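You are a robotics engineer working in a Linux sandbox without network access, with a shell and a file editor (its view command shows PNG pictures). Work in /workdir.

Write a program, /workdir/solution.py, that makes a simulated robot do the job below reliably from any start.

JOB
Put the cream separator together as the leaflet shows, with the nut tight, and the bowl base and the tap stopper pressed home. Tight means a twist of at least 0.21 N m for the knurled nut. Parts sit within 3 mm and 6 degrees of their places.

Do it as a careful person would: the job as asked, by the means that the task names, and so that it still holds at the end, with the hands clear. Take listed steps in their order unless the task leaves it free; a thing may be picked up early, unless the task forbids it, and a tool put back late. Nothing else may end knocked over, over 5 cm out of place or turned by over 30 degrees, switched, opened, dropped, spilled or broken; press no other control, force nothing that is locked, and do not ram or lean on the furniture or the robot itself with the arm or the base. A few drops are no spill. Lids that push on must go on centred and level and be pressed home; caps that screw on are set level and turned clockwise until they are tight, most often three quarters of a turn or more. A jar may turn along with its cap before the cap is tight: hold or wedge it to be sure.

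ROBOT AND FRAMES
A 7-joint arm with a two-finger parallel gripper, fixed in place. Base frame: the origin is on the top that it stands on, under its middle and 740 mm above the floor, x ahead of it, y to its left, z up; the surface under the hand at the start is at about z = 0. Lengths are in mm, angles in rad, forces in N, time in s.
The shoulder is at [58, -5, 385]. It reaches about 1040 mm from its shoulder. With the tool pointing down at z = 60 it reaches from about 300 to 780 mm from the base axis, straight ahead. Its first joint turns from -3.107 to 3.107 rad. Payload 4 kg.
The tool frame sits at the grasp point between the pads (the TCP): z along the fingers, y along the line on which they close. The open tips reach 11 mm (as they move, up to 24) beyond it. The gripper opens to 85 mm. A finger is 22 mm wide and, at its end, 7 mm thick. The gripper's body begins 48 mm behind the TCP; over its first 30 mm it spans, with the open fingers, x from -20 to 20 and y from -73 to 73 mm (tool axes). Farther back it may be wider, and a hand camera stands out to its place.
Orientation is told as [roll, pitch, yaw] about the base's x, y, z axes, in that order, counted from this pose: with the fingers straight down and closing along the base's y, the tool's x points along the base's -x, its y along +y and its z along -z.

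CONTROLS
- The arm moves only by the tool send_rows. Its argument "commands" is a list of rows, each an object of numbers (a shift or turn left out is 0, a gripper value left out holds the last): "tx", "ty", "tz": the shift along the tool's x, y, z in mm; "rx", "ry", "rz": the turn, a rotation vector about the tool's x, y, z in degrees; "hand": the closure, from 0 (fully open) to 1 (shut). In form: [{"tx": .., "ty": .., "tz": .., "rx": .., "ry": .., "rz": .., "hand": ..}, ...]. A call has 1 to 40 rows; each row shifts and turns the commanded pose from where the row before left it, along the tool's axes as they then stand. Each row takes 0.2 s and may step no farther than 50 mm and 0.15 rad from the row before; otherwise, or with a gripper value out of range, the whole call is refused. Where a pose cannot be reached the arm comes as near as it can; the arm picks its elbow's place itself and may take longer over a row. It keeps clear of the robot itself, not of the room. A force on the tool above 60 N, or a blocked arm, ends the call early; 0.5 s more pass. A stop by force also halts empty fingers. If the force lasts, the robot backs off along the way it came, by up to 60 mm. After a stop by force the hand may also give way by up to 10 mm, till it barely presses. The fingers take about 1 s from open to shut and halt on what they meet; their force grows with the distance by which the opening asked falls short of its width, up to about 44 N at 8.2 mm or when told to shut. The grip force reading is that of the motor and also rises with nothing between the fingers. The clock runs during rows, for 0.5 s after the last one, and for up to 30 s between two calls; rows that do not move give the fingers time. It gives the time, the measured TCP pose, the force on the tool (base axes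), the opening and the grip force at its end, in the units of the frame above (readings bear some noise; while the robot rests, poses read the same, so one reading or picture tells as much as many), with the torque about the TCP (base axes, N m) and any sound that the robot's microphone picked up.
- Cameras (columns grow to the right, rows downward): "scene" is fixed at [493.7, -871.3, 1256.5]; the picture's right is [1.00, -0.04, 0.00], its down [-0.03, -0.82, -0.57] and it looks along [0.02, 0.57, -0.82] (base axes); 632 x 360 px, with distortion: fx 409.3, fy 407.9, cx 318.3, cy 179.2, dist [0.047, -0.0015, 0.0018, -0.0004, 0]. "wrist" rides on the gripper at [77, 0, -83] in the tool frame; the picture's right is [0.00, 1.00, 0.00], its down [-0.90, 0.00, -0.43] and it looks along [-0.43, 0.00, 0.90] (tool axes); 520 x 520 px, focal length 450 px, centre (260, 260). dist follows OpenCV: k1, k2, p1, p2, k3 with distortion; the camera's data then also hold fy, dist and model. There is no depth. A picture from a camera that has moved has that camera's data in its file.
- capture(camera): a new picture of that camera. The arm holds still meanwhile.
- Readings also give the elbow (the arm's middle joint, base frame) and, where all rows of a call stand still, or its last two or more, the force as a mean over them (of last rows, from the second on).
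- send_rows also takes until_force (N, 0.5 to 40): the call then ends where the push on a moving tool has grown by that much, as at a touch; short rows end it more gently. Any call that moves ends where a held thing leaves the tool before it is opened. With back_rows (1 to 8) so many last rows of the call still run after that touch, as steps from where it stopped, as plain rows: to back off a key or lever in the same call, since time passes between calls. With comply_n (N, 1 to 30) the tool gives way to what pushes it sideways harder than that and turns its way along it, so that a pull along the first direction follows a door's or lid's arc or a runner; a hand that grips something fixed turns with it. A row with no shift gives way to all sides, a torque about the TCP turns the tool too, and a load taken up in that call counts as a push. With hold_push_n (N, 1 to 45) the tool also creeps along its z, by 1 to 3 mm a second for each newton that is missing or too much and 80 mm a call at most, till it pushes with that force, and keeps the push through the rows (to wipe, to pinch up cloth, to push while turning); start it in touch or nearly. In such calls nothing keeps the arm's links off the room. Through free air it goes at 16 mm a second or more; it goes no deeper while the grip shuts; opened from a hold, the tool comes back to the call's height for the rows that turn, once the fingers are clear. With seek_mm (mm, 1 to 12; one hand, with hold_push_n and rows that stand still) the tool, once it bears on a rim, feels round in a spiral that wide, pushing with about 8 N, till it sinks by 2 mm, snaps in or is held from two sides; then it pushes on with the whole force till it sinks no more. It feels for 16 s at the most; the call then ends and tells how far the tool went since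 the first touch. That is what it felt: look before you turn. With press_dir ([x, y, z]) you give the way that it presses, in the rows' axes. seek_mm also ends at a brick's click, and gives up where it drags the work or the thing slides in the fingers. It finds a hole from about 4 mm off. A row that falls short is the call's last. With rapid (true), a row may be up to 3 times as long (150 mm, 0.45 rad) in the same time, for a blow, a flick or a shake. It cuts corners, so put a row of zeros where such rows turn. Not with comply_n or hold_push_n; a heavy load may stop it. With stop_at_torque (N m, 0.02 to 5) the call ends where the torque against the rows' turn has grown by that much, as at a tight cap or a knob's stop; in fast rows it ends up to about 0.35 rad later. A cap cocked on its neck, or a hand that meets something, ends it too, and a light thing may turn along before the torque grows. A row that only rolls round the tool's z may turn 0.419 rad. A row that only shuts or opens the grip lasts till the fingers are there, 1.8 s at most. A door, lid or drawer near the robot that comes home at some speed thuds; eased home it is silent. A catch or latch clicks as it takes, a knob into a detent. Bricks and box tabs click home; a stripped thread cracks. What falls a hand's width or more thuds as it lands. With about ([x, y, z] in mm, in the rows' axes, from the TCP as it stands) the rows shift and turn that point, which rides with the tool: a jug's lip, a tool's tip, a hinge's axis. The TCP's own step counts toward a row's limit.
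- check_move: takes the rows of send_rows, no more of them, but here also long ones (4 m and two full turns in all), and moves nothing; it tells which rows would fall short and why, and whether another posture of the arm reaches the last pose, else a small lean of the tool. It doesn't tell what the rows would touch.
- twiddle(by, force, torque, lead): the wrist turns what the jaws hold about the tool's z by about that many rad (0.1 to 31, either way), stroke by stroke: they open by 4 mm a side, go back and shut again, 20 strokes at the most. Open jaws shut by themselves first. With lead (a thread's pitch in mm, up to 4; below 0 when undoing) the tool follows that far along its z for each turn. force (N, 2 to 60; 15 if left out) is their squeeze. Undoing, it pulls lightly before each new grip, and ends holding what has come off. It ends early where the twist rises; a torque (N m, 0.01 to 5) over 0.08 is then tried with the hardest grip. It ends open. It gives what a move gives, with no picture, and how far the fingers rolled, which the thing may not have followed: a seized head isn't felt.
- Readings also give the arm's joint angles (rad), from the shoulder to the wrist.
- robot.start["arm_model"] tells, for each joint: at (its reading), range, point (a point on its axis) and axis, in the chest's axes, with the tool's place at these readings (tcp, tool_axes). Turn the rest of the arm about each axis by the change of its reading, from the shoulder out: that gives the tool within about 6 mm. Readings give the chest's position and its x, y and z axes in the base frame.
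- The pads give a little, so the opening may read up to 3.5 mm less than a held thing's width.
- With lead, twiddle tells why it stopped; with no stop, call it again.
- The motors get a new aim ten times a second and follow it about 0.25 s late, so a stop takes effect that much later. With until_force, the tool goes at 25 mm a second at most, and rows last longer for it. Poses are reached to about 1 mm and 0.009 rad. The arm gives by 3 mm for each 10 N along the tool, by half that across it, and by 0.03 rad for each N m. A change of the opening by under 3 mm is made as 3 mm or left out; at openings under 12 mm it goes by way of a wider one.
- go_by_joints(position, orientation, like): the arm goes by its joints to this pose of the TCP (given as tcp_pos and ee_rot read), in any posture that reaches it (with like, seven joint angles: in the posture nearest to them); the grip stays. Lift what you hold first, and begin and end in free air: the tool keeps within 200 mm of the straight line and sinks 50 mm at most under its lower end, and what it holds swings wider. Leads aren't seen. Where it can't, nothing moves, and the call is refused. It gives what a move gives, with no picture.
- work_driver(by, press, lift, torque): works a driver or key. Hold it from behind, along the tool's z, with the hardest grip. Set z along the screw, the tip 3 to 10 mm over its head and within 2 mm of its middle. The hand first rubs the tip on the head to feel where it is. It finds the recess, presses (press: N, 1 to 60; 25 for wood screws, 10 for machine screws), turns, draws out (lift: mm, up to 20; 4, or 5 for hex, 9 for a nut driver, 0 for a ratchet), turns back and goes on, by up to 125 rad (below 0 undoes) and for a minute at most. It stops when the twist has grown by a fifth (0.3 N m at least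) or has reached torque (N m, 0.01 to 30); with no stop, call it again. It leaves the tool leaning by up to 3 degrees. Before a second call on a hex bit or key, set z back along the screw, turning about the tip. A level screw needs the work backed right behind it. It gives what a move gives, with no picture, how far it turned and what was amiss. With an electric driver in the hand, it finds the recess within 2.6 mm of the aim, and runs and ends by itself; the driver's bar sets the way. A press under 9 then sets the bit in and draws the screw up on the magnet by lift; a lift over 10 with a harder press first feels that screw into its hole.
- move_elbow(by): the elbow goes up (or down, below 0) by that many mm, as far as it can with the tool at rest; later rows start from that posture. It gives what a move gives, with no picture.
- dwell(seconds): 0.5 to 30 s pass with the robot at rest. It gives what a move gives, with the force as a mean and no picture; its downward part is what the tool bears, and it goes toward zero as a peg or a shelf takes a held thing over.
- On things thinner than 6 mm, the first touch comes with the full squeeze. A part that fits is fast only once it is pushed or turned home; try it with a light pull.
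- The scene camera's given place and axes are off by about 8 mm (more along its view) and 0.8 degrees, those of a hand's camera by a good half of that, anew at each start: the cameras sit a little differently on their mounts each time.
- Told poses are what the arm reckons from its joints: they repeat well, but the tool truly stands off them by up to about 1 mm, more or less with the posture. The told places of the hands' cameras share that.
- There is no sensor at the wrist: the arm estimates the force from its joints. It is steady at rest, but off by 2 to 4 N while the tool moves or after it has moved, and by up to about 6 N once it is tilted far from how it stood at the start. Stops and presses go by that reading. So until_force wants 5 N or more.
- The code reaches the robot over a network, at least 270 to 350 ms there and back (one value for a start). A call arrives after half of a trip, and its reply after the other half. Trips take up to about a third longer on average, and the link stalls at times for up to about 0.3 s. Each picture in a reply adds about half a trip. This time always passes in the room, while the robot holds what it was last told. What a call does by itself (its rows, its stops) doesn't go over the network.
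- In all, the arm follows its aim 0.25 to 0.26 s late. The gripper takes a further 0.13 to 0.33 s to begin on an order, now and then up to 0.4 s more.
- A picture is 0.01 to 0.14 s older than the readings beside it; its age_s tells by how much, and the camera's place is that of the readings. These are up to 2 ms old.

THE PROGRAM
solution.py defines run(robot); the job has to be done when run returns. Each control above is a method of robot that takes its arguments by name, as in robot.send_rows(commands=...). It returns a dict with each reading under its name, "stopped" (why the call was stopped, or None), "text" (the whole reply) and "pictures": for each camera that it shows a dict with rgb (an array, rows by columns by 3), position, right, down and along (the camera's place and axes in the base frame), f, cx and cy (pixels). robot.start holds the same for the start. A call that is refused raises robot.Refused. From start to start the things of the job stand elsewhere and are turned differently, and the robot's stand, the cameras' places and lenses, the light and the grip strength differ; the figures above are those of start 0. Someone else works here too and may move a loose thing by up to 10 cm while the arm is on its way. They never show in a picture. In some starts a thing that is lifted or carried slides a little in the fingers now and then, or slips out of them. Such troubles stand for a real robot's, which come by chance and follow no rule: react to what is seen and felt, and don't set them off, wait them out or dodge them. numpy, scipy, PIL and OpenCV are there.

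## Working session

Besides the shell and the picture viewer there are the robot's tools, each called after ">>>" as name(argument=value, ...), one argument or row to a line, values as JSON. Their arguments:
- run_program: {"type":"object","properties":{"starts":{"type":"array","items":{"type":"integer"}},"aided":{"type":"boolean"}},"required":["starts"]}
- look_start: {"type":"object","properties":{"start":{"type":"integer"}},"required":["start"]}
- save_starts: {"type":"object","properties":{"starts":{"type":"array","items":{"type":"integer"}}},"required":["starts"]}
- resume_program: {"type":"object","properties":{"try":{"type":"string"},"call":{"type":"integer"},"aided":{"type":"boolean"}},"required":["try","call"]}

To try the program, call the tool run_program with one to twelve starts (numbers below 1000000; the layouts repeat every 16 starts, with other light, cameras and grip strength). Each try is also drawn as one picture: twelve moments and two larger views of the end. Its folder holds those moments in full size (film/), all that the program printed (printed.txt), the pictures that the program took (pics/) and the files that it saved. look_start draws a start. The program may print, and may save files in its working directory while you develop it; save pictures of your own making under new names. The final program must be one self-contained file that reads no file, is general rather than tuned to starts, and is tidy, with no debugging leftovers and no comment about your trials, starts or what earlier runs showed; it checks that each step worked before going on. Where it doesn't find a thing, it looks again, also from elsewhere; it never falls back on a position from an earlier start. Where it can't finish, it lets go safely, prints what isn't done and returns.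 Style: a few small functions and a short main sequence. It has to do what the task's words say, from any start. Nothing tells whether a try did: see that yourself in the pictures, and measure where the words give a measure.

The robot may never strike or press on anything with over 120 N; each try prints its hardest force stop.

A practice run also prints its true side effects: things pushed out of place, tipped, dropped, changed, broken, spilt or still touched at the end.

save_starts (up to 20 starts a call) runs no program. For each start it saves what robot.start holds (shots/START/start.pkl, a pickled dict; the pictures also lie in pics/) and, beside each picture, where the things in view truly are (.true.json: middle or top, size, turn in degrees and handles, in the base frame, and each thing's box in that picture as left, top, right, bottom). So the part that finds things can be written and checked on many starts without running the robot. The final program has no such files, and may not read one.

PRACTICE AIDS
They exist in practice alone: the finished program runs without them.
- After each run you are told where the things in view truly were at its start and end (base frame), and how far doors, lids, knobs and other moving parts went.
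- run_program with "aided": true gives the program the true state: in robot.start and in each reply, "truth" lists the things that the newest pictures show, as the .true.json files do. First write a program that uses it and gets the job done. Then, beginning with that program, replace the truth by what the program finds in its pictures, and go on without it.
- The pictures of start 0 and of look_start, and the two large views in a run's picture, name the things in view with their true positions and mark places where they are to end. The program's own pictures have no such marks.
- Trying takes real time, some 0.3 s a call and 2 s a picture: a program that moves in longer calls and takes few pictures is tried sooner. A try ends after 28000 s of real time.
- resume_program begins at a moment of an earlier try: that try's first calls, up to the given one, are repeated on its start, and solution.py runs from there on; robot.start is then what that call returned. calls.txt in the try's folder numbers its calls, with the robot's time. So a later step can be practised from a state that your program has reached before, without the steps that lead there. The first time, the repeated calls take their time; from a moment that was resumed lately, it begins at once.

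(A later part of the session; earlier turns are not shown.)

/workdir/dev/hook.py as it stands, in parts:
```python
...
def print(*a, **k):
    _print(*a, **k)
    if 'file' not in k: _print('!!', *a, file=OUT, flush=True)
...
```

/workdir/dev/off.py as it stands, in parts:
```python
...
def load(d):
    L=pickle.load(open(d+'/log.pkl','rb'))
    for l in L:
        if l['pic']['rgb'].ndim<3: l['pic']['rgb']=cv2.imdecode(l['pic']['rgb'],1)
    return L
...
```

```bash
cd /workdir; ls -l --time-style=full-iso runs/036_start*/dev.txt | awk '{print $7,$9}'; for d in runs/036*; do tail -1 $d/dev.txt; done; sed -n '/== cream spout/,$p' runs/036_start21/dev.txt | cut -c1-200 | head -40; sed -n '105,125p' runs/036_start19/calls.txt | cut -c1-260
```

```text
06:33:27.491368316 runs/036_start19/dev.txt
06:58:22.141711646 runs/036_start20/dev.txt
07:02:26.264422636 runs/036_start21/dev.txt
07:01:45.291651482 runs/036_start22/dev.txt
06:55:26.570580925 runs/036_start23/dev.txt
06:54:15.338637741 runs/036_start24/dev.txt
07:19:14.033080539 runs/036_start25/dev.txt
06:59:24.586889296 runs/036_start26/dev.txt
07:00:23.081495470 runs/036_start27/dev.txt
06:38:40.209979613 runs/036_start28/dev.txt
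06:55:49.354837256 runs/036_start30/dev.txt
07:20:43.381084810 runs/036_start31/dev.txt
end #187 t=378.1 real=459 cpu=46
end #515 t=1046.6 real=1956 cpu=51
end #629 t=1216.8 real=2216 cpu=120
end #556 t=1133.0 real=2156 cpu=62
end #512 t=1006.0 real=1796 cpu=48
end #678 t=1334.1 real=1724 cpu=113
end #1144 t=2397.4 real=3223 cpu=128
end #588 t=1185.6 real=2001 cpu=75
end #508 t=1021.4 real=2075 cpu=45
end #316 t=617.8 real=750 cpu=57
end #530 t=1064.5 real=1779 cpu=49
end #1114 t=2279.4 real=3277 cpu=143
== cream spout #406 t=844.5 real=1882 cpu=69
!! cream spout: the arm did not get where it was sent
  [87] #418 seated NONE q=0.19/0.27 d=[ 5.7  3.6 -0.6] turn=[-2.9  3.3  0. ] at=[516.3  47.2 104.9] err [-226.4 -220.2  102.2] tilt 0 yaw 64.0
  [89] #423 seated NONE q=0.24/0.27 d=[ 6.3 -2.2 -0.6] turn=[1.3 3.4 0. ] at=[516.8  44.7 104.9] err [-225.8 -224.3  103.2] tilt 0 yaw 64.1
loose 4/5 k tank[ 230 -169    0]  spout[745 299   0] hamber[377 -66   0] topper[ 555 -271    5]
!! cream spout: the arm did not get where it was sent
  [99] #451 seated NONE q=0.22/0.28 d=[5.9 3.2 0.1] turn=[-2.6  3.4  0. ] at=[516.4  47.1 105.7] err [-226.3 -220.4  103. ] tilt 0 yaw 64.0
  [101] #456 seated NONE q=0.26/0.26 d=[ 5.8  0.1 -1.1] turn=[-2.2  1.5  0. ] at=[517.7  44.3 104.4] err [-225.6 -223.4  102.7] tilt 0 yaw 64.0
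loose 5/5 k tank[ 230 -168    0]  spout[746 299   0] hamber[377 -66   0] float[940 184   0] topper[ 555 -271    5]
!! cream spout: the arm did not get where it was sent
  [111] #484 seated NONE q=0.24/0.27 d=[ 5.8  3.8 -0.8] turn=[-3.3  3.5  0. ] at=[516.2  47.1 104.8] err [-226.4 -220.2  101.9] tilt 0 yaw 64.0
  [113] #489 seated NONE q=0.23/0.26 d=[ 5.3  0.4 -2. ] turn=[-3.4  1.9 -0.1] at=[517.   43.6 103.6] err [-226.2 -223.6  101.3] tilt 0 yaw 63.9
loose 5/5 k tank[ 230 -168    0]  spout[745 299   0] hamber[377 -66   0] float[940 184   0] topper[ 564 -265    5]
  [122] #512 loose q=0.93/0.93 d=[0.1 0.1 0. ] turn=[ 0. -0. -0.] at=[745.6 299.2   0.1] err [ 0.5 -0.1 -0.4] tilt 0 yaw -0.4
!! cream spout: the fingers met something on their way down
  [124] #523 seated NONE q=0.25/0.27 d=[6.  3.5 0.1] turn=[-2.9  3.2  0. ] at=[516.5  47.1 105.7] err [-226.1 -220.3  103. ] tilt 0 yaw 64.0
  [126] #528 seated NONE q=0.23/0.28 d=[ 6.5 -2.1  0. ] turn=[1.2 3.7 0. ] at=[516.7  44.8 105.6] err [-225.7 -224.2  103.7] tilt 0 yaw 64.1
loose 4/5 k tank[ 230 -168    0]  spout[746 299   0] hamber[377 -66   0] topper[ 557 -269    5]
!! cream spout: the arm did not get where it was sent
  [136] #556 seated NONE q=0.22/0.27 d=[ 5.7  3.6 -1.3] turn=[-3.   3.6  0. ] at=[516.   47.2 104.3] err [-226.5 -220.2  101.4] tilt 0 yaw 64.0
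  [138] #561 seated NONE q=0.23/0.26 d=[ 6.4 -1.8 -0.9] turn=[0.8 3.2 0. ] at=[517.   44.7 104.6] err [-225.7 -224.1  102.9] tilt 0 yaw 64.1
loose 5/5 k tank[ 230 -169    0]  spout[745 299   0] hamber[377 -67   0] float[940 184   0] topper[ 559 -278    5]
!! cream spout: the arm did not get where it was sent
  [148] #589 seated NONE q=0.24/0.29 d=[ 5.9  3.6 -0.6] turn=[-3.   3.5  0. ] at=[516.3  47.2 104.9] err [-226.3 -220.2  102.1] tilt 0 yaw 64.0
  [150] #594 seated NONE q=0.26/0.27 d=[ 6.6 -1.9 -0.4] turn=[0.9 3.7 0. ] at=[516.7  44.7 105.1] err [-225.7 -224.1  103.1] tilt 0 yaw 64.1
loose 5/5 k tank[ 230 -168    0]  spout[745 299   0] hamber[377 -66   0] float[940 183   0] topper[ 557 -269    5]
!! cream spout: the arm did not get where it was sent
  [160] #622 seated NONE q=0.19/0.28 d=[ 5.8  3.6 -0.5] turn=[-3.   3.4  0. ] at=[516.2  47.1 105. ] err [-226.4 -220.2  102.2] tilt 0 yaw 64.0
  [162] #627 seated NONE q=0.28/0.28 d=[ 6.  -1.5 -1. ] turn=[-0.2  2.4  0. ] at=[517.2  44.3 104.5] err [-225.7 -224.2  102.8] tilt 0 yaw 64.0
!! Stopped: the cream spout could not be put in. Not done: cream spout, float chamber, float, milk tank, tap stopper.
end #629 t=1216.8 real=2216 cpu=120
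105 210.0 s capture
106 212.9 s send_rows
107 213.3 s capture
108 214.6 s send_rows
109 214.9 s capture
110 234.9 s send_rows
111 236.0 s send_rows
112 238.3 s send_rows
113 238.7 s capture
114 240.0 s send_rows
115 244.8 s send_rows
116 246.7 s send_rows
117 248.4 s send_rows
118 250.1 s send_rows
119 252.8 s send_rows
120 255.4 s send_rows
121 256.6 s send_rows
122 257.7 s send_rows
123 260.6 s send_rows
124 263.0 s send_rows
125 263.4 s capture
```

```bash
cd /workdir; ls runs/036_start21; cat dev/off.py; python3 - <<'P'
import sys
sys.path.insert(0,'/workdir/dev')
from off import *
np.set_printoptions(precision=2,suppress=True,linewidth=200)
for d,r in (('runs/036_start21',range(78,126)),('runs/036_start19',range(24,41))):
    L=load(d)
    for i in r:
        l=L[i]; print(i,l['call'],l['name'][:25],l['r']['tcp_pos'],np.array(l['r']['joint angles']),l['r'].get('elbow'))
P
```

```text
calls.txt
dev.txt
film
film.png
log.pkl
pics
printed.txt
solution.py
states.pkl
import pickle,sys,time
sys.path.insert(0,'/workdir/dev')
import numpy as np,cv2
from scipy.spatial.transform import Rotation
np.set_printoptions(precision=2,suppress=True,linewidth=200)
def load(d):
    L=pickle.load(open(d+'/log.pkl','rb'))
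    for l in L:
        if l['pic']['rgb'].ndim<3: l['pic']['rgb']=cv2.imdecode(l['pic']['rgb'],1)
    return L
def pose_of(l):
    r=l['r']; return np.array(r['tcp_pos'],float),Rotation.from_euler('xyz',r['ee_rot']).as_matrix()@np.diag([-1.,1,-1]),r['gripper_width']
def sheet(ims,n=4,name='tmp/s.png',flip=True):
    ims=[np.clip(i,0,255).astype(np.uint8)[...,::-1] for i in ims]
    if flip: ims=[i[::-1,::-1] for i in ims]
    while len(ims)%n: ims.append(ims[0]*0)
    cv2.imwrite(name,np.vstack([np.hstack(ims[i:i+n]) for i in range(0,len(ims),n)]))
def truth_of(L,i=0):
    T={}
    for t in L[i]['truth']:
        c=np.array(t['centre'],float); c[2]=t['foot_top_z'][0]; y=np.radians(t['yaw'])
        if 'spout' in t['name']: c[:2]+=29*np.array([np.sin(y),-np.cos(y)])
        T.setdefault(t['name'],[]).append((c,y+np.pi/2))
    return T
78 338 look_twice knurled nut [488.2, 89.5, 224.7] [ 2.55 -1.07  1.66  1.83  1.1   1.37 -1.07] [371.0, -194.9, 591.8]
79 340 look_twice knurled nut [497.2, -1.3, 223.6] [ 2.33 -1.11  1.62  1.83  1.13  1.41 -0.88] [327.0, -260.8, 577.9]
80 384 look_twice knurled nut [487.5, 88.9, 213.8] [ 2.56 -1.01  1.77  1.85  1.06  1.26 -1.03] [362.0, -183.0, 614.2]
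81 386 look_twice knurled nut [496.4, -0.9, 213.7] [ 2.34 -1.03  1.74  1.85  1.07  1.28 -0.83] [319.1, -247.0, 607.0]
82 389 sight milk spout [713.3, 197.6, 198.8] [ 3.06 -1.29  1.78  1.1   1.53  1.5  -1.52] [462.9, -20.0, 505.1]
83 396 sight_held milk spout [457.2, 46.3, 222.2] [ 2.24 -1.47  1.24  2.    1.23  1.54  0.34] [327.1, -321.9, 432.1]
84 404 look_twice milk spout [546.1, -7.3, 271.4] [ 2.4  -0.98  1.75  1.6   0.96  1.41 -2.58] [322.7, -223.8, 626.0]
85 406 look_twice milk spout [458.3, 15.9, 273.0] [ 2.29 -0.87  1.64  1.9   0.92  1.3  -2.77] [278.8, -231.9, 659.1]
86 416 look_twice cream spout [526.4, 106.1, 310.3] [ 2.63 -1.13  1.41  1.57  1.13  1.71 -0.61] [395.0, -176.1, 568.9]
87 418 look_twice cream spout [571.3, 27.6, 309.3] [ 2.52 -1.18  1.41  1.44  1.19  1.76 -0.37] [381.0, -215.1, 551.0]
88 421 look_twice cream spout [570.0, 95.3, 310.2] [ 2.66 -1.06  1.59  1.41  1.06  1.63 -1.42] [388.0, -159.0, 595.8]
89 423 look_twice cream spout [529.1, 14.3, 310.9] [ 2.4  -1.04  1.51  1.6   1.04  1.61 -1.37] [334.1, -232.8, 602.9]
90 427 look_down_on cream spout [142.0, -206.4, 322.6] [ 0.99 -1.15  0.84  2.26  0.76  1.77 -1.55] [-141.9, -323.0, 562.8]
91 429 look_down_on cream spout [283.6, -302.5, 328.4] [ 1.25 -1.13  1.04  2.13  1.2   1.66 -1.32] [-49.9, -362.2, 570.1]
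92 431 look_down_on cream spout [464.2, -125.5, 328.4] [ 1.89 -1.06  1.2   2.02  1.24  1.54 -1.19] [183.0, -343.1, 594.9]
93 433 look_down_on cream spout [328.2, 55.4, 328.4] [ 2.17 -0.91  1.    2.25  0.87  1.47 -1.26] [250.9, -265.9, 648.9]
94 435 look_down_on cream spout [480.9, 235.7, 328.4] [ 2.75 -0.97  1.41  1.85  1.2   1.38 -1.01] [382.1, -122.1, 627.0]
95 437 look_down_on cream spout [661.2, 63.4, 329.3] [ 2.57 -1.07  1.54  1.43  1.29  1.45 -0.78] [374.9, -190.0, 591.0]
96 439 look_down_on cream spout [804.6, 231.3, 321.4] [ 3.06 -1.22  1.64  0.81  1.47  1.36 -0.45] [453.1, -18.1, 534.9]
97 441 look_down_on cream spout [801.7, 234.0, 320.9] [ 3.06 -1.22  1.64  0.83  1.47  1.35 -0.47] [453.0, -20.0, 536.0]
98 449 look_twice cream spout [526.1, 104.9, 309.7] [ 2.62 -1.12  1.44  1.57  1.11  1.69 -0.59] [392.0, -176.1, 575.0]
99 451 look_twice cream spout [571.8, 28.4, 309.4] [ 2.52 -1.16  1.44  1.44  1.17  1.74 -0.36] [379.1, -213.2, 559.1]
100 454 look_twice cream spout [570.5, 95.4, 310.3] [ 2.66 -1.04  1.63  1.41  1.03  1.61 -1.4 ] [384.0, -155.9, 604.0]
101 456 look_twice cream spout [529.2, 15.2, 310.2] [ 2.4  -1.02  1.54  1.61  1.02  1.58 -1.36] [329.9, -229.9, 610.9]
102 460 look_down_on cream spout [174.6, -260.8, 328.8] [ 1.01 -1.13  0.88  2.22  0.95  1.75 -1.46] [-133.9, -325.0, 568.9]
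103 462 look_down_on cream spout [333.7, -402.6, 327.5] [ 1.34 -1.18  1.22  1.83  1.35  1.65 -1.08] [-18.9, -378.1, 550.8]
104 464 look_down_on cream spout [515.2, -222.3, 328.3] [ 1.87 -1.14  1.29  1.77  1.34  1.59 -1.03] [181.1, -360.1, 565.9]
105 466 look_down_on cream spout [328.7, -46.2, 328.3] [ 1.78 -0.94  0.85  2.37  0.95  1.47 -1.42] [137.0, -328.1, 636.9]
106 468 look_down_on cream spout [528.0, 141.5, 328.9] [ 2.55 -1.    1.39  1.83  1.23  1.42 -1.01] [357.1, -186.9, 616.8]
107 470 look_down_on cream spout [711.3, -32.5, 329.0] [ 2.51 -1.13  1.56  1.23  1.33  1.49 -0.67] [371.0, -214.1, 571.0]
108 472 look_down_on cream spout [854.7, 142.5, 321.7] [ 3.04 -1.25  1.64  0.59  1.47  1.37 -0.32] [456.1, -30.0, 523.9]
109 474 look_down_on cream spout [812.7, 200.4, 323.3] [ 3.06 -1.24  1.59  0.71  1.48  1.43 -0.39] [454.9, -20.0, 529.1]
110 482 look_twice cream spout [526.4, 106.9, 311.0] [ 2.63 -1.13  1.42  1.56  1.12  1.71 -0.6 ] [395.0, -173.9, 571.0]
111 484 look_twice cream spout [571.3, 28.0, 310.4] [ 2.53 -1.17  1.42  1.44  1.18  1.76 -0.37] [381.0, -213.2, 554.0]
112 487 look_twice cream spout [570.4, 95.5, 310.3] [ 2.66 -1.06  1.6   1.41  1.06  1.63 -1.41] [387.3, -157.9, 598.0]
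113 489 look_twice cream spout [529.1, 15.6, 310.4] [ 2.41 -1.04  1.51  1.6   1.04  1.6  -1.37] [335.0, -232.1, 604.0]
114 493 look_down_on cream spout [211.1, -147.6, 328.5] [ 1.3  -1.04  0.71  2.37  0.75  1.67 -1.57] [-30.0, -350.1, 599.9]
115 495 look_down_on cream spout [360.2, -297.5, 327.6] [ 1.47 -1.17  1.11  2.01  1.28  1.68 -1.22] [28.9, -383.1, 555.9]
116 497 look_down_on cream spout [544.3, -121.4, 328.6] [ 2.07 -1.15  1.26  1.8   1.34  1.6  -1.05] [250.1, -330.0, 564.2]
117 499 look_down_on cream spout [361.7, 53.5, 328.6] [ 2.17 -0.96  0.96  2.3   1.03  1.47 -1.36] [259.1, -277.0, 631.1]
118 501 look_down_on cream spout [561.9, 243.8, 329.1] [ 2.84 -1.08  1.45  1.6   1.31  1.48 -0.9 ] [414.1, -100.0, 589.0]
119 503 look_down_on cream spout [741.8, 70.1, 329.8] [ 2.74 -1.17  1.55  1.07  1.39  1.52 -0.59] [418.0, -141.1, 556.0]
120 505 look_down_on cream spout [842.3, 228.3, 306.0] [ 3.01 -1.28  1.61  0.92  1.61  1.2  -0.54] [459.2, -41.8, 512.0]
121 507 look_down_on cream spout [804.7, 279.2, 309.8] [ 3.06 -1.27  1.58  0.96  1.6   1.25 -0.56] [460.0, -20.0, 515.9]
122 512 sight cream spout [740.6, 242.6, 139.7] [ 3.06 -1.47  1.65  1.07  1.7   1.39 -1.01] [477.9, -20.1, 435.0]
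123 521 look_twice cream spout [526.8, 105.4, 311.0] [ 2.63 -1.13  1.41  1.57  1.13  1.71 -0.6 ] [394.9, -176.0, 570.0]
124 523 look_twice cream spout [572.1, 28.2, 311.0] [ 2.53 -1.17  1.42  1.44  1.19  1.76 -0.37] [380.9, -213.1, 554.0]
125 526 look_twice cream spout [570.7, 95.1, 310.6] [ 2.66 -1.06  1.59  1.41  1.06  1.63 -1.42] [387.9, -159.1, 596.0]
24 72 sight sealing ring [355.8, -402.0, 138.7] [ 0.13  1.39  1.23  1.57 -0.46  0.94 -1.48] [473.1, 42.9, 454.1]
25 84 look_twice sealing ring [498.0, 91.2, 191.4] [ 0.64  0.67  0.67  1.83 -0.53  0.84  0.39] [274.1, 151.8, 713.9]
26 86 look_twice sealing ring [507.6, 1.6, 191.3] [ 0.43  0.66  0.66  1.83 -0.53  0.84  0.59] [301.2, 103.9, 714.0]
27 89 look_twice sealing ring [541.9, 83.7, 191.3] [ 0.71  0.82  0.92  1.68 -0.74  1.03 -0.44] [301.8, 197.8, 667.0]
28 91 look_twice sealing ring [471.3, 27.2, 191.5] [ 0.67  0.69  0.92  1.95 -0.73  0.87 -0.26] [276.1, 162.8, 707.0]
29 95 look_down_on sealing ring [141.9, -203.3, 319.8] [ 0.35 -0.47  1.12  2.28  0.46  1.12 -0.66] [-109.8, -71.1, 763.0]
30 97 look_down_on sealing ring [284.7, -301.9, 329.9] [ 0.9  -0.32  1.59  2.14  0.56  0.77 -0.55] [-8.0, -106.0, 785.9]
31 99 look_down_on sealing ring [466.0, -123.5, 328.0] [ 1.8  -0.41  1.81  2.02  0.66  0.82 -0.62] [110.0, -156.1, 773.0]
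32 101 look_down_on sealing ring [328.7, 55.8, 327.5] [ 1.61 -0.33  1.12  2.25  0.43  0.94 -0.53] [74.0, -130.0, 784.9]
33 103 look_down_on sealing ring [481.2, 237.0, 327.0] [ 2.81 -0.52  1.97  1.84  0.72  0.89 -0.62] [258.1, -54.1, 751.9]
34 105 look_down_on sealing ring [662.0, 62.8, 327.3] [ 2.67 -0.74  2.14  1.42  0.78  1.05 -0.51] [316.1, -114.0, 699.0]
35 107 look_down_on sealing ring [805.9, 230.0, 321.0] [ 3.06 -1.21  1.68  0.8   1.42  1.34 -0.44] [451.0, -17.0, 541.0]
36 109 look_down_on sealing ring [802.7, 233.2, 320.7] [ 3.06 -1.22  1.65  0.82  1.46  1.35 -0.46] [451.7, -19.0, 535.9]
37 113 sight sealing ring [363.0, -401.9, 141.5] [ 2.21 -1.17  2.4   1.54  1.38  1.61 -2.77] [305.0, -299.1, 551.9]
38 125 sight_held sealing ring [360.4, -402.3, 139.4] [ 2.19 -1.2   2.35  1.55  1.42  1.66 -2.77] [299.1, -309.9, 541.1]
39 138 look_twice sealing ring [498.5, 90.1, 190.4] [ 2.58 -1.1   1.76  1.84  1.15  1.29 -1.06] [380.1, -188.2, 582.0]
40 140 look_twice sealing ring [507.7, 0.6, 190.3] [ 2.37 -1.11  1.74  1.84  1.16  1.3  -0.86] [337.1, -253.0, 576.0]
```

View /workdir/runs/036_start21/film.png

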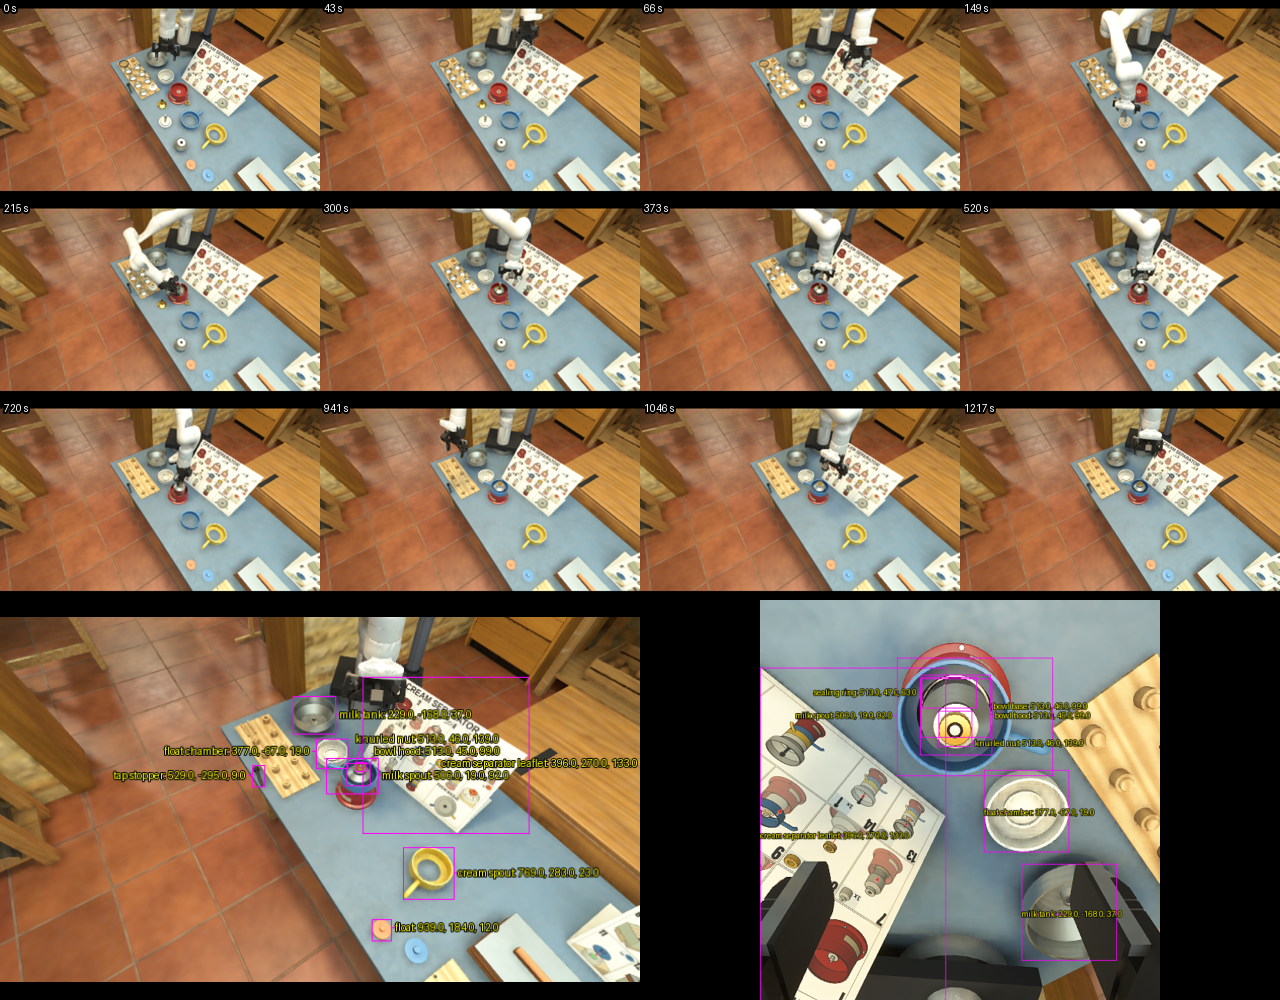

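```bash
cd /workdir; cat dev/kin.py; python3 - <<'P'
import sys,glob,pickle
sys.path.insert(0,'/workdir/dev')
from off import *
np.set_printoptions(precision=2,suppress=True,linewidth=250)
for d in sorted(glob.glob('runs/036*')):
    L=pickle.load(open(d+'/log.pkl','rb'))
    q=np.array([l['r']['joint angles'] for l in L])
    print(d[5:],'q0',q[0],'min',q.min(0),'max',q.max(0),'first q2<0.1:',[(i,L[i]['name'],L[i]['r']['tcp_pos']) for i in np.flatnonzero(q[:,1]<0.1)[:1]])
L=pickle.load(open('runs/036_start21/log.pkl','rb'))
for i in range(0,34):
    l=L[i]; print(i,l['call'],l['name'][:25],l['r']['tcp_pos'],np.array(l['r']['joint angles']),l['r'].get('elbow'))
S=pickle.load(open(sorted(glob.glob('shots/*/start.pkl'))[0],'rb'))
print(S['arm_model'])
P
```

```text
class Kin:
    def __init__(s, start):
        m = start['arm_model']
        C = np.array(start['chest axes'], float).T; c = np.array(start['chest position'], float)
        s.q0 = np.array(m['at']); s.lim = np.array(m['range'])
        s.pt = np.array(m['point']) @ C.T + c
        ax = np.array(m['axis']) @ C.T; s.ax = ax/np.linalg.norm(ax,axis=1)[:,None]
        s.tcp = C @ m['tcp'] + c; s.R = Rot.from_matrix(C @ np.array(m['tool_axes']).T).as_matrix()
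    def fk(s, q):
        R = np.eye(3); t = np.zeros(3); P=[]; A=[]
        for i in range(7):
            P.append(R@s.pt[i]+t); A.append(R@s.ax[i])
            Ri = cv2.Rodrigues(s.ax[i]*(q[i]-s.q0[i]))[0]
            t = t + R@(s.pt[i]-Ri@s.pt[i]); R = R@Ri
        return R@s.tcp+t, R@s.R, np.array(P), np.array(A)
    def ik(s, p, R, q, iters=60, margin=0.03):
        q = np.array(q,float)
        for _ in range(iters):
            pp,RR,P,A = s.fk(q)
            e = np.r_[(p-pp)/300, cv2.Rodrigues(R@RR.T)[0].ravel()]
            if np.linalg.norm(e)<1e-3: return q
            J = np.vstack([np.cross(A, pp-P).T/300, A.T])
            free=np.ones(7,bool)
            for k in range(3):
                Jf=J*free
                dq = Jf.T@np.linalg.solve(Jf@Jf.T+1e-3*np.eye(6), e)
                dq *= min(1, 0.3/np.abs(dq).max())
                hit=((q+dq<s.lim[:,0]+margin)|(q+dq>s.lim[:,1]-margin))&free
                if not hit.any(): break
                free&=~hit
            q = np.clip(q+dq, s.lim[:,0]+margin, s.lim[:,1]-margin)
        return None
036_start19 q0 [-0.56  0.31 -0.71  1.89  0.34  0.74 -0.32] min [-0.84 -1.23 -1.25  0.5  -0.74  0.62 -2.77] max [3.06 1.39 2.4  2.37 1.46 1.66 1.39] first q2<0.1: [(np.int64(9), 'look_down_on bowl base', [360.0, 129.1, 328.9])]
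036_start20 q0 [-0.56  0.3  -0.7   1.9   0.34  0.73 -0.31] min [-1.71 -0.28 -1.26  0.5  -1.07 -0.14 -2.54] max [0.95 1.33 0.83 2.45 0.99 1.6  2.  ] first q2<0.1: [(np.int64(9), 'look_down_on bowl base', [355.6, 125.7, 328.9])]
036_start21 q0 [ 0.16  0.23  0.2   1.92 -0.07  0.7   0.07] min [-0.46 -1.87 -0.45  0.49 -0.74  0.47 -2.77] max [3.07 1.05 2.2  2.4  1.7  1.77 1.92] first q2<0.1: [(np.int64(9), 'look_down_on bowl base', [359.7, 133.4, 329.0])]
036_start22 q0 [-0.58  0.31 -0.73  1.9   0.36  0.74 -0.33] min [-1.28 -0.31 -1.26  0.5  -0.99  0.15 -2.21] max [1.11 1.42 1.39 2.37 0.95 1.66 2.51] first q2<0.1: [(np.int64(9), 'look_down_on bowl base', [358.9, 127.1, 329.0])]
036_start23 q0 [-0.28  0.25 -0.35  1.9   0.14  0.7  -0.14] min [-1.64 -0.29 -1.09  0.49 -0.63 -0.01 -1.91] max [0.64 1.32 0.69 2.38 0.96 1.51 2.06] first q2<0.1: [(np.int64(9), 'look_down_on bowl base', [358.2, 131.1, 328.4])]
036_start24 q0 [ 0.1   0.23  0.12  1.92 -0.05  0.69  0.05] min [-1.7  -1.29 -0.94  0.52 -0.7   0.45 -2.19] max [3.06 1.37 2.24 2.4  1.66 1.91 2.03] first q2<0.1: [(np.int64(9), 'look_down_on bowl base', [347.8, 127.0, 328.8])]
036_start25 q0 [-0.4   0.27 -0.48  1.9   0.21  0.72 -0.2 ] min [-1.72 -0.46 -1.09  0.5  -0.96 -0.58 -2.49] max [0.85 1.33 1.27 2.39 1.34 1.51 1.99] first q2<0.1: [(np.int64(9), 'look_down_on bowl base', [359.9, 126.7, 329.2])]
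036_start26 q0 [-0.24  0.24 -0.29  1.91  0.11  0.7  -0.1 ] min [-1.73 -0.27 -1.08  0.49 -0.64 -0.17 -1.98] max [0.85 1.38 0.85 2.43 0.85 1.36 2.1 ] first q2<0.1: [(np.int64(9), 'look_down_on bowl base', [359.6, 131.0, 328.6])]
036_start27 q0 [-0.    0.23 -0.01  1.92  0.01  0.7  -0.01] min [-1.67 -1.47 -1.03  0.51 -0.98 -0.09 -1.94] max [2.73 1.36 2.32 2.36 0.56 1.37 1.93] first q2<0.1: [(np.int64(9), 'look_down_on bowl base', [362.1, 127.1, 328.8])]
036_start28 q0 [-0.21  0.24 -0.25  1.91  0.1   0.7  -0.09] min [-0.67 -0.26 -0.91  0.5  -0.41  0.47 -1.83] max [1.19 1.35 1.18 2.36 0.67 1.34 1.61] first q2<0.1: [(np.int64(9), 'look_down_on bowl base', [353.6, 130.7, 328.7])]
036_start30 q0 [ 0.35  0.24  0.44  1.92 -0.18  0.71  0.17] min [-1.57 -0.33 -0.85  0.67 -0.91 -0.14 -2.57] max [1.05 1.3  1.07 2.44 1.01 1.64 2.36] first q2<0.1: [(np.int64(9), 'look_down_on bowl base', [321.4, 98.1, 329.0])]
036_start31 q0 [ 0.46  0.25  0.57  1.93 -0.24  0.72  0.24] min [-1.64 -0.5  -1.4   0.51 -0.95 -0.09 -2.22] max [1.94 1.32 1.99 2.43 0.69 1.77 2.37] first q2<0.1: [(np.int64(9), 'look_down_on bowl base', [359.4, 131.1, 328.4])]
0 4 look_down_on bowl base [511.7, 0.2, 328.5] [ 0.16  0.23  0.2   1.92 -0.07  0.7   0.07] [156.1, 10.1, 793.9]
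1 6 look_at_housing bowl base [514.3, 50.8, 169.9] [ 0.19  0.65  0.12  1.79 -0.11  0.71  0.1 ] [312.0, 42.9, 719.2]
2 8 look_at_housing bowl base [513.5, 50.7, 230.8] [ 0.95  0.63  0.86  1.93 -0.16  0.62 -1.09] [213.9, 200.0, 721.0]
3 10 look_at_housing bowl base [513.7, 49.7, 150.0] [ 0.6   0.8   0.77  1.83 -0.74  0.83 -1.54] [315.9, 167.0, 674.0]
4 12 look_at_housing bowl base [514.3, 49.7, 250.1] [ 0.25  0.72  0.26  1.38 -0.15  1.36  0.14] [330.9, 63.8, 700.0]
5 14 look_at_housing bowl base [513.7, 50.1, 169.4] [-0.46  0.7  -0.45  1.94 -0.24  0.47  1.54] [297.1, -124.9, 708.9]
6 16 look_at_housing bowl base [514.1, 50.4, 229.7] [-0.19  0.6  -0.45  1.72  0.32  0.9   1.92] [289.1, -49.9, 733.9]
7 19 look_down_on bowl base [647.4, 48.1, 328.5] [ 0.12  0.52  0.07  1.46 -0.05  0.87  0.04] [269.1, 19.9, 749.0]
8 21 look_down_on bowl base [538.3, 191.6, 329.1] [ 0.36  0.36 -0.03  1.72  0.02  0.76 -0.01] [201.9, 47.1, 778.0]
9 23 look_down_on bowl base [359.7, 133.4, 329.0] [ 0.34 -0.05 -0.07  2.24 -0.01  0.65  0.01] [40.9, -13.3, 805.2]
10 25 look_down_on bowl base [357.4, -40.6, 328.7] [ 0.07 -0.13  0.19  2.3   0.04  0.67 -0.04] [9.0, -9.0, 802.0]
11 27 look_down_on bowl base [537.9, -97.2, 327.9] [ 0.03  0.31  0.3   1.81 -0.15  0.74  0.14] [190.1, -1.0, 785.1]
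12 29 look_down_on bowl base [170.8, -199.7, 328.7] [-0.23 -0.3   0.63  2.33  0.26  0.92 -0.34] [-57.1, 21.0, 787.9]
13 31 look_down_on bowl base [327.9, -343.1, 328.5] [-0.27  0.23  0.78  1.98 -0.29  0.72  0.3 ] [153.9, -33.9, 793.8]
14 33 look_down_on bowl base [508.2, -164.5, 329.5] [ 0.08  0.3   0.56  1.85 -0.27  0.74  0.25] [187.8, 4.2, 785.9]
15 35 look_down_on bowl base [324.5, 10.2, 328.9] [ 0.35 -0.23  0.25  2.37  0.12  0.7  -0.14] [-28.2, -38.0, 794.9]
16 37 look_down_on bowl base [523.5, 198.3, 328.5] [ 0.5   0.34  0.13  1.75 -0.08  0.75  0.07] [187.1, 63.2, 781.0]
17 39 look_down_on bowl base [705.5, 23.1, 328.8] [ 0.16  0.65  0.23  1.23 -0.18  0.97  0.12] [314.1, 35.0, 717.9]
18 41 look_down_on bowl base [849.3, 197.8, 320.7] [ 0.28  1.05  0.18  0.49 -0.18  1.16  0.05] [413.1, 97.9, 591.9]
19 43 look_down_on bowl base [716.1, 386.1, 328.7] [ 0.56  1.    0.14  0.53 -0.13  1.31  0.04] [363.1, 184.9, 609.9]
20 45 look_down_on bowl base [143.3, -205.1, 322.1] [ 0.27 -0.41  1.1   2.27  0.41  1.09 -0.58] [-92.9, -51.1, 774.2]
21 47 look_down_on bowl base [284.1, -302.7, 329.5] [ 0.89 -0.25  1.66  2.14  0.45  0.72 -0.42] [6.8, -85.1, 794.0]
22 49 look_down_on bowl base [463.6, -124.8, 328.0] [ 1.8  -0.37  1.86  2.02  0.59  0.78 -0.54] [105.9, -140.0, 779.1]
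23 51 look_down_on bowl base [329.0, 55.5, 328.3] [ 1.53 -0.3   1.08  2.25  0.38  0.91 -0.46] [63.0, -119.2, 789.0]
24 53 look_down_on bowl base [480.9, 235.7, 329.3] [ 2.82 -0.49  2.01  1.84  0.68  0.87 -0.58] [249.1, -47.9, 758.2]
25 55 look_down_on bowl base [662.0, 63.2, 328.3] [ 2.69 -0.72  2.2   1.42  0.73  1.03 -0.48] [312.0, -104.0, 705.1]
26 57 look_down_on bowl base [803.4, 230.1, 320.3] [ 3.06 -1.18  1.75  0.82  1.36  1.31 -0.45] [446.9, -17.9, 550.0]
27 59 look_down_on bowl base [800.2, 234.8, 321.1] [ 3.06 -1.23  1.61  0.83  1.49  1.37 -0.46] [454.0, -20.1, 532.1]
28 62 sight bowl base [724.5, 1.4, 145.8] [ 2.75 -1.42  1.71  0.89  1.36  1.56 -0.48] [448.0, -147.0, 454.0]
29 69 sight_held bowl base [512.2, 45.5, 201.6] [ 2.47 -1.24  1.57  1.8   1.25  1.5  -1.12] [377.0, -236.8, 528.0]
30 76 look_twice bowl base [499.4, 89.7, 246.5] [ 2.55 -1.15  1.52  1.77  1.15  1.53 -1.08] [384.1, -202.0, 563.0]
31 78 look_twice bowl base [507.9, -0.5, 246.8] [ 2.35 -1.18  1.49  1.77  1.17  1.57 -0.9 ] [340.1, -267.0, 551.0]
32 87 sight sealing ring [338.4, -438.3, 138.8] [ 1.28 -1.87  1.2   1.2   1.13  1.7   1.39] [-45.9, -389.9, 267.0]
33 95 sight_held sealing ring [545.9, 36.1, 191.2] [ 2.13 -1.8   1.25  1.6   1.09  1.42  0.99] [288.2, -341.9, 294.0]
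{'at': [-0.43755, 0.40561, -0.95033, 1.65527, 0.34383, 1.25838, 2.55987], 'range': [[-3.05433, 3.05433], [-2.19911, 2.19911], [-3.05433, 3.05433], [0.03491, 2.53073], [-3.05433, 3.05433], [-2.04204, 2.04204], [-3.05433, 3.05433]], 'point': [[60.0, 0.0, -128.3], [57.7, -4.9, 0.0], [130.2, -45.8, 193.3], [202.7, -75.6, 388.7], [365.7, 38.7, 326.9], [449.9, 94.3, 294.5], [450.0, 94.6, 127.1]], 'axis': [[0.0, 0.0, 1.0], [0.4238, 0.9058, 0.0], [-0.3574, 0.1672, -0.9188], [-0.4308, 0.8434, 0.3211], [-0.7955, -0.5229, 0.3061], [-0.5492, 0.8357, 0.0001], [-0.001, -0.0008, 1.0]], 'slides': [False, False, False, False, False, False, False], 'tcp': [450.1, 94.7, -15.0], 'tool_axes': [[-1.0, 0.0003, -0.001], [0.0003, 1.0, 0.0008], [0.001, 0.0008, -1.0]]}
```

```bash
cd /workdir; grep -n "==" runs/036_start24/dev.txt; sed -n '/== sealing/,$p' runs/036_start24/dev.txt | cut -c1-190 | grep -v "^loose" | head -75
```

```text
3:== bowl base #43 t=77.2 real=128 cpu=16
11:== sealing ring #67 t=134.4 real=184 cpu=18
22:== milk distributor #104 t=215.2 real=278 cpu=20
29:== bowl disc #125 t=254.4 real=318 cpu=22
36:== bowl disc #147 t=294.3 real=374 cpu=24
43:== bowl disc #170 t=334.7 real=431 cpu=25
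50:== bowl disc #193 t=376.8 real=487 cpu=27
== sealing ring #67 t=134.4 real=184 cpu=18
  [24] #72 loose q=0.75/0.75 d=[-0.8 -0.2  0. ] turn=[0. 0. 0.] at=[ 322.1 -429.7   18. ] err [-0.9 -0.7 -0. ] tilt 0
  picked cost=33.9 swing=1.79 lean=0.85 side=1 hold=4 w=5.2
  [25] #80 held q=0.65/0.72 d=[-0.3 -5.2  0. ] turn=[-0. -0. -0.] at=[511.8  40.2 169.6] err [-1.2 -0.8 -0.4] tilt 2
    #82 send [7] p=[548.3, 48.0, 90.2] F=[-0.6, -3.2, 3.8] w=5.2   stopped in row 12: force 
  lowered ok swing=1.72 lean=0.85 dz=7.1 miss=[ 0.3 -0.5]
  [27] #90 seated q=0.66/0.73 d=[1.  0.6 0.3] turn=[-1.8  4.1 -0. ] at=[512.6  46.4  61.6] err [-0.2 -0.6  0.6] tilt 0
  [28] #93 loose q=0.53/0.53 d=[ 0.4  0.4 -0. ] turn=[-0. -0.  0.] at=[513.   46.8  61.6] err [ 0.2 -0.1  0.6] tilt 0
    #95 send [8] p=[544.1, 29.7, 93.1] F=[1.0, -0.8, 2.4] w=14.8   stopped in row 11: force 
!! sealing ring: the fingers met something on their way down
  [30] #104 seated q=0.63/0.65 d=[ 0.9  0.6 -1. ] turn=[-0.1  1.5 -0. ] at=[512.8  46.4  60.3] err [-0.2 -0.6 -0.7] tilt 0
== milk distributor #104 t=215.2 real=278 cpu=20
  [31] #107 loose q=0.86/0.86 d=[-0.1 -0.   0. ] turn=[-0.  0.  0.] at=[596.  -42.1   0. ] err [-1.  -0.1 -0.5] tilt 0
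  picked cost=0.6 swing=0.07 lean=0 side=1 hold=55 w=20.8
  [32] #114 held q=0.64/0.64 d=[ 0.1 -0.3  0. ] turn=[-0. -0. -0.] at=[512.   45.3 168.1] err [-1.1 -0.8  0.6] tilt 0
    #117 send [7] p=[511.5, 45.8, 125.1] F=[-0.2, -0.6, 1.3] w=20.8   stopped in row 11: force 
  lowered ok swing=0.15 lean=0.00 dz=-0.5 miss=[0. 0.]
  [34] #125 seated q=0.68/0.68 d=[ 0.6 -0.4  0.6] turn=[ 0.   0.4 -0. ] at=[512.1  45.5  67.3] err [-0.7 -0.5  0.8] tilt 0
== bowl disc #125 t=254.4 real=318 cpu=22
  [35] #129 loose q=0.84/0.84 d=[-0.  -0.3  0. ] turn=[-0.  0. -0.] at=[ 549.6 -216.2   20. ] err [-0.4 -0.2  0. ] tilt 0
  picked cost=22.3 swing=0.40 lean=0 side=1 hold=2 w=58.0
  [36] #137 held q=0.19/0.74 d=[-0.2 -0.6  6.6] turn=[ 0.1  0.5 -0. ] at=[511.1  45.2 181.7] err [-0.8  0.2  0.7] tilt 0
    #139 send [7] p=[511.3, 46.7, 96.7] F=[0.3, 0.1, 1.6] w=57.6   stopped in row 12: force 
  lowered ok swing=-0.12 lean=0.01 dz=11.6 miss=[-0.5  0.2]
  [38] #147 seated q=0.70/0.70 d=[ 0.6 -0.2 -0.3] turn=[0.  0.4 0. ] at=[512.5  45.7  74.4] err [-0.5 -0.3  0.4] tilt 0
== bowl disc #147 t=294.3 real=374 cpu=24
  [39] #151 loose q=0.85/0.85 d=[-0.  -0.2  0. ] turn=[-0.  0.  0.] at=[ 440.8 -215.8   20.1] err [-0.2 -0.8  0.1] tilt 0
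  picked cost=11.7 swing=0.50 lean=0 side=1 hold=2 w=58.0
  [40] #159 held q=0.55/0.76 d=[-0.1 -0.6  0.6] turn=[0.3 0.6 0. ] at=[511.3  45.  176.6] err [-0.7 -0.1  0.6] tilt 1
    #162 send [7] p=[511.8, 45.5, 97.0] F=[-1.4, -1.0, 0.9] w=57.6   stopped in row 11: force 
  lowered ok swing=-0.11 lean=0.01 dz=2.3 miss=[-0.3 -0.9]
  [42] #170 seated q=0.67/0.67 d=[-0.1  0.  -0.3] turn=[0.1 0.4 0. ] at=[511.8  45.9  78.3] err [-1.1 -0.1  0.3] tilt 0
== bowl disc #170 t=334.7 real=431 cpu=25
  [43] #174 loose q=0.83/0.83 d=[-0.4 -0.1  0. ] turn=[-0.  0. -0.] at=[ 493.5 -270.3   20.1] err [-0.5 -0.3  0.1] tilt 0
  picked cost=3.9 swing=0.54 lean=0 side=1 hold=2 w=58.0
  [44] #182 held q=0.64/0.74 d=[-0.1 -1.1  0. ] turn=[-0.  0.  0.] at=[512.5  45.9 175.9] err [-0.5 -1.1 -0.1] tilt 0
    #185 send [7] p=[510.7, 46.6, 98.8] F=[-1.3, -1.1, 1.1] w=58.0   stopped in row 10: force 
  lowered ok swing=-0.11 lean=-0.00 dz=-0.0 miss=[-0.5 -0.3]
  [46] #193 seated q=0.65/0.66 d=[ 0.2 -0.   0.8] turn=[ 0.1  0.1 -0. ] at=[512.2  45.8  83.4] err [ 0.2 -0.2  1.4] tilt 0
== bowl disc #193 t=376.8 real=487 cpu=27
  [47] #197 loose q=0.85/0.85 d=[-0.6  0.2  0. ] turn=[-0.  0. -0.] at=[ 384.5 -269.8   20.1] err [-0.5  0.2  0.1] tilt 0
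  picked cost=2.4 swing=0.68 lean=0 side=1 hold=2 w=58.0
    #204 send [] p=[498.4, 12.5, 191.5] F=[-0.2, 0.3, -0.1] w=48.0 thud  stopped in row 8: the held thing left the tool +7.4s
!! bowl disc: it slipped out of the fingers
  [49] #213 seated NONE q=0.66/0.67 d=[-0.1  0.1 -4. ] turn=[0.6 0.4 0. ] at=[511.8  46.   82.5] 
  [51] #218 seated NONE q=0.68/0.69 d=[-0.1 -0.2 -3.7] turn=[-0.2  0.1 -0. ] at=[511.9  45.6  82.8] 
  [60] #239 loose q=0.51/0.51 d=[-0.1 -3.8 -0. ] turn=[-0. -0.  0.] at=[580.1 -38.7  -0. ] 
  picked cost=1.3 swing=-0.47 lean=0 side=1 hold=2 w=58.8
  [61] #246 held q=0.13/0.38 d=[0. 0. 0.] turn=[0. 0. 0.] at=[511.3  46.5 171.3] err [3.3 0.5 0.3] tilt 180
    #248 send [7] p=[512.0, 45.7, 119.0] F=[1.1, 0.2, -0.6] w=58.0   stopped in row 9: force 
  lowered FAILED swing=-0.11 lean=-0.00 dz=11.4 miss=[ 1.  -0.2]
  [62] #250 held q=0.17/0.35 d=[0. 0. 0.] turn=[0. 0. 0.] at=[511.5  45.7 171.9] err [ 2.5 -0.3 -0.1] tilt 172
    #253 send [7] p=[511.9, 45.2, 117.6] F=[1.8, -0.7, -0.8] w=58.0   stopped in row 9: force 
  lowered FAILED swing=-0.11 lean=0.00 dz=10.0 miss=[ 1.1 -0.6]
  [63] #255 held q=0.14/0.38 d=[0. 0. 0.] turn=[0. 0. 0.] at=[513.1  45.  172.2] err [3.  0.  0.2] tilt 174
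    #257 send [7] p=[513.2, 46.4, 116.6] F=[0.9, -0.4, -0.9] w=58.0   stopped in row 10: force 
  lowered FAILED swing=-0.11 lean=-0.00 dz=9.0 miss=[0.2 0.4]
  [64] #259 held q=0.14/0.30 d=[0. 0. 0.] turn=[0. 0. 0.] at=[513.   45.2 171.8] err [ 3.   0.3 -0.2] tilt 180
    #262 send [7] p=[510.8, 48.3, 141.2] F=[-1.9, -1.0, 0.5] w=58.0   stopped in row 7: force 
  lowered FAILED swing=-0.12 lean=0.00 dz=33.6 miss=[-0.7  0.6]
  [65] #264 held q=0.15/0.33 d=[0. 0. 0.] turn=[0. 0. 0.] at=[512.1  48.1 171.3] err [ 3.1  0.1 -0.7] tilt 179
    #266 send [7] p=[510.3, 46.7, 155.1] F=[1.3, 0.4, 0.2] w=58.0   stopped in row 5: force 
  lowered FAILED swing=-0.12 lean=-0.00 dz=47.5 miss=[ 0.9 -0.3]
  [66] #268 held q=0.17/0.36 d=[0. 0. 0.] turn=[0. 0. 0.] at=[509.6  46.9 171.4] err [ 2.6 -0.1 -0.6] tilt 179
    #271 send [7] p=[510.0, 45.1, 154.9] F=[-1.1, 0.2, 2.4] w=58.0   stopped in row 5: force 
  lowered FAILED swing=-0.11 lean=-0.00 dz=47.3 miss=[0.6 0.4]
  [67] #273 held q=0.16/0.38 d=[0. 0. 0.] turn=[0. 0. 0.] at=[510.7  45.1 171.3] err [ 2.7  0.1 -0.7] tilt 179
    #275 send [7] p=[511.4, 44.0, 140.9] F=[-0.8, -0.5, 0.3] w=58.0   stopped in row 6: force 
  lowered FAILED swing=-0.11 lean=-0.00 dz=33.3 miss=[-0.2  0. ]
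!! bowl disc: it would not go down in its place
  [68] #278 held q=0.16/0.41 d=[-4.1  0.8 -8.7] turn=[-0.  -0.3 -0. ] at=[575.7 -37.4 161.8] err [ -1.4   0.5 -10.2] tilt 178
  lowered ok swing=-0.46 lean=-0.01 dz=-5.8 miss=[-0.2 -0.7]
  [70] #291 seated NONE q=0.66/0.67 d=[-1.7 -0.2 -3.7] turn=[-0.6  0.2 -0. ] at=[510.2  45.6  82.9] 
  [72] #296 seated NONE q=0.68/0.69 d=[-1.5  0.2 -3.9] turn=[0.7 0.3 0. ] at=[510.4  46.   82.6] 
  [81] #317 loose q=0.61/0.61 d=[ 2.9  2.6 -0. ] turn=[-0. -0.  0.] at=[583.7 -40.9  -0. ] 
```

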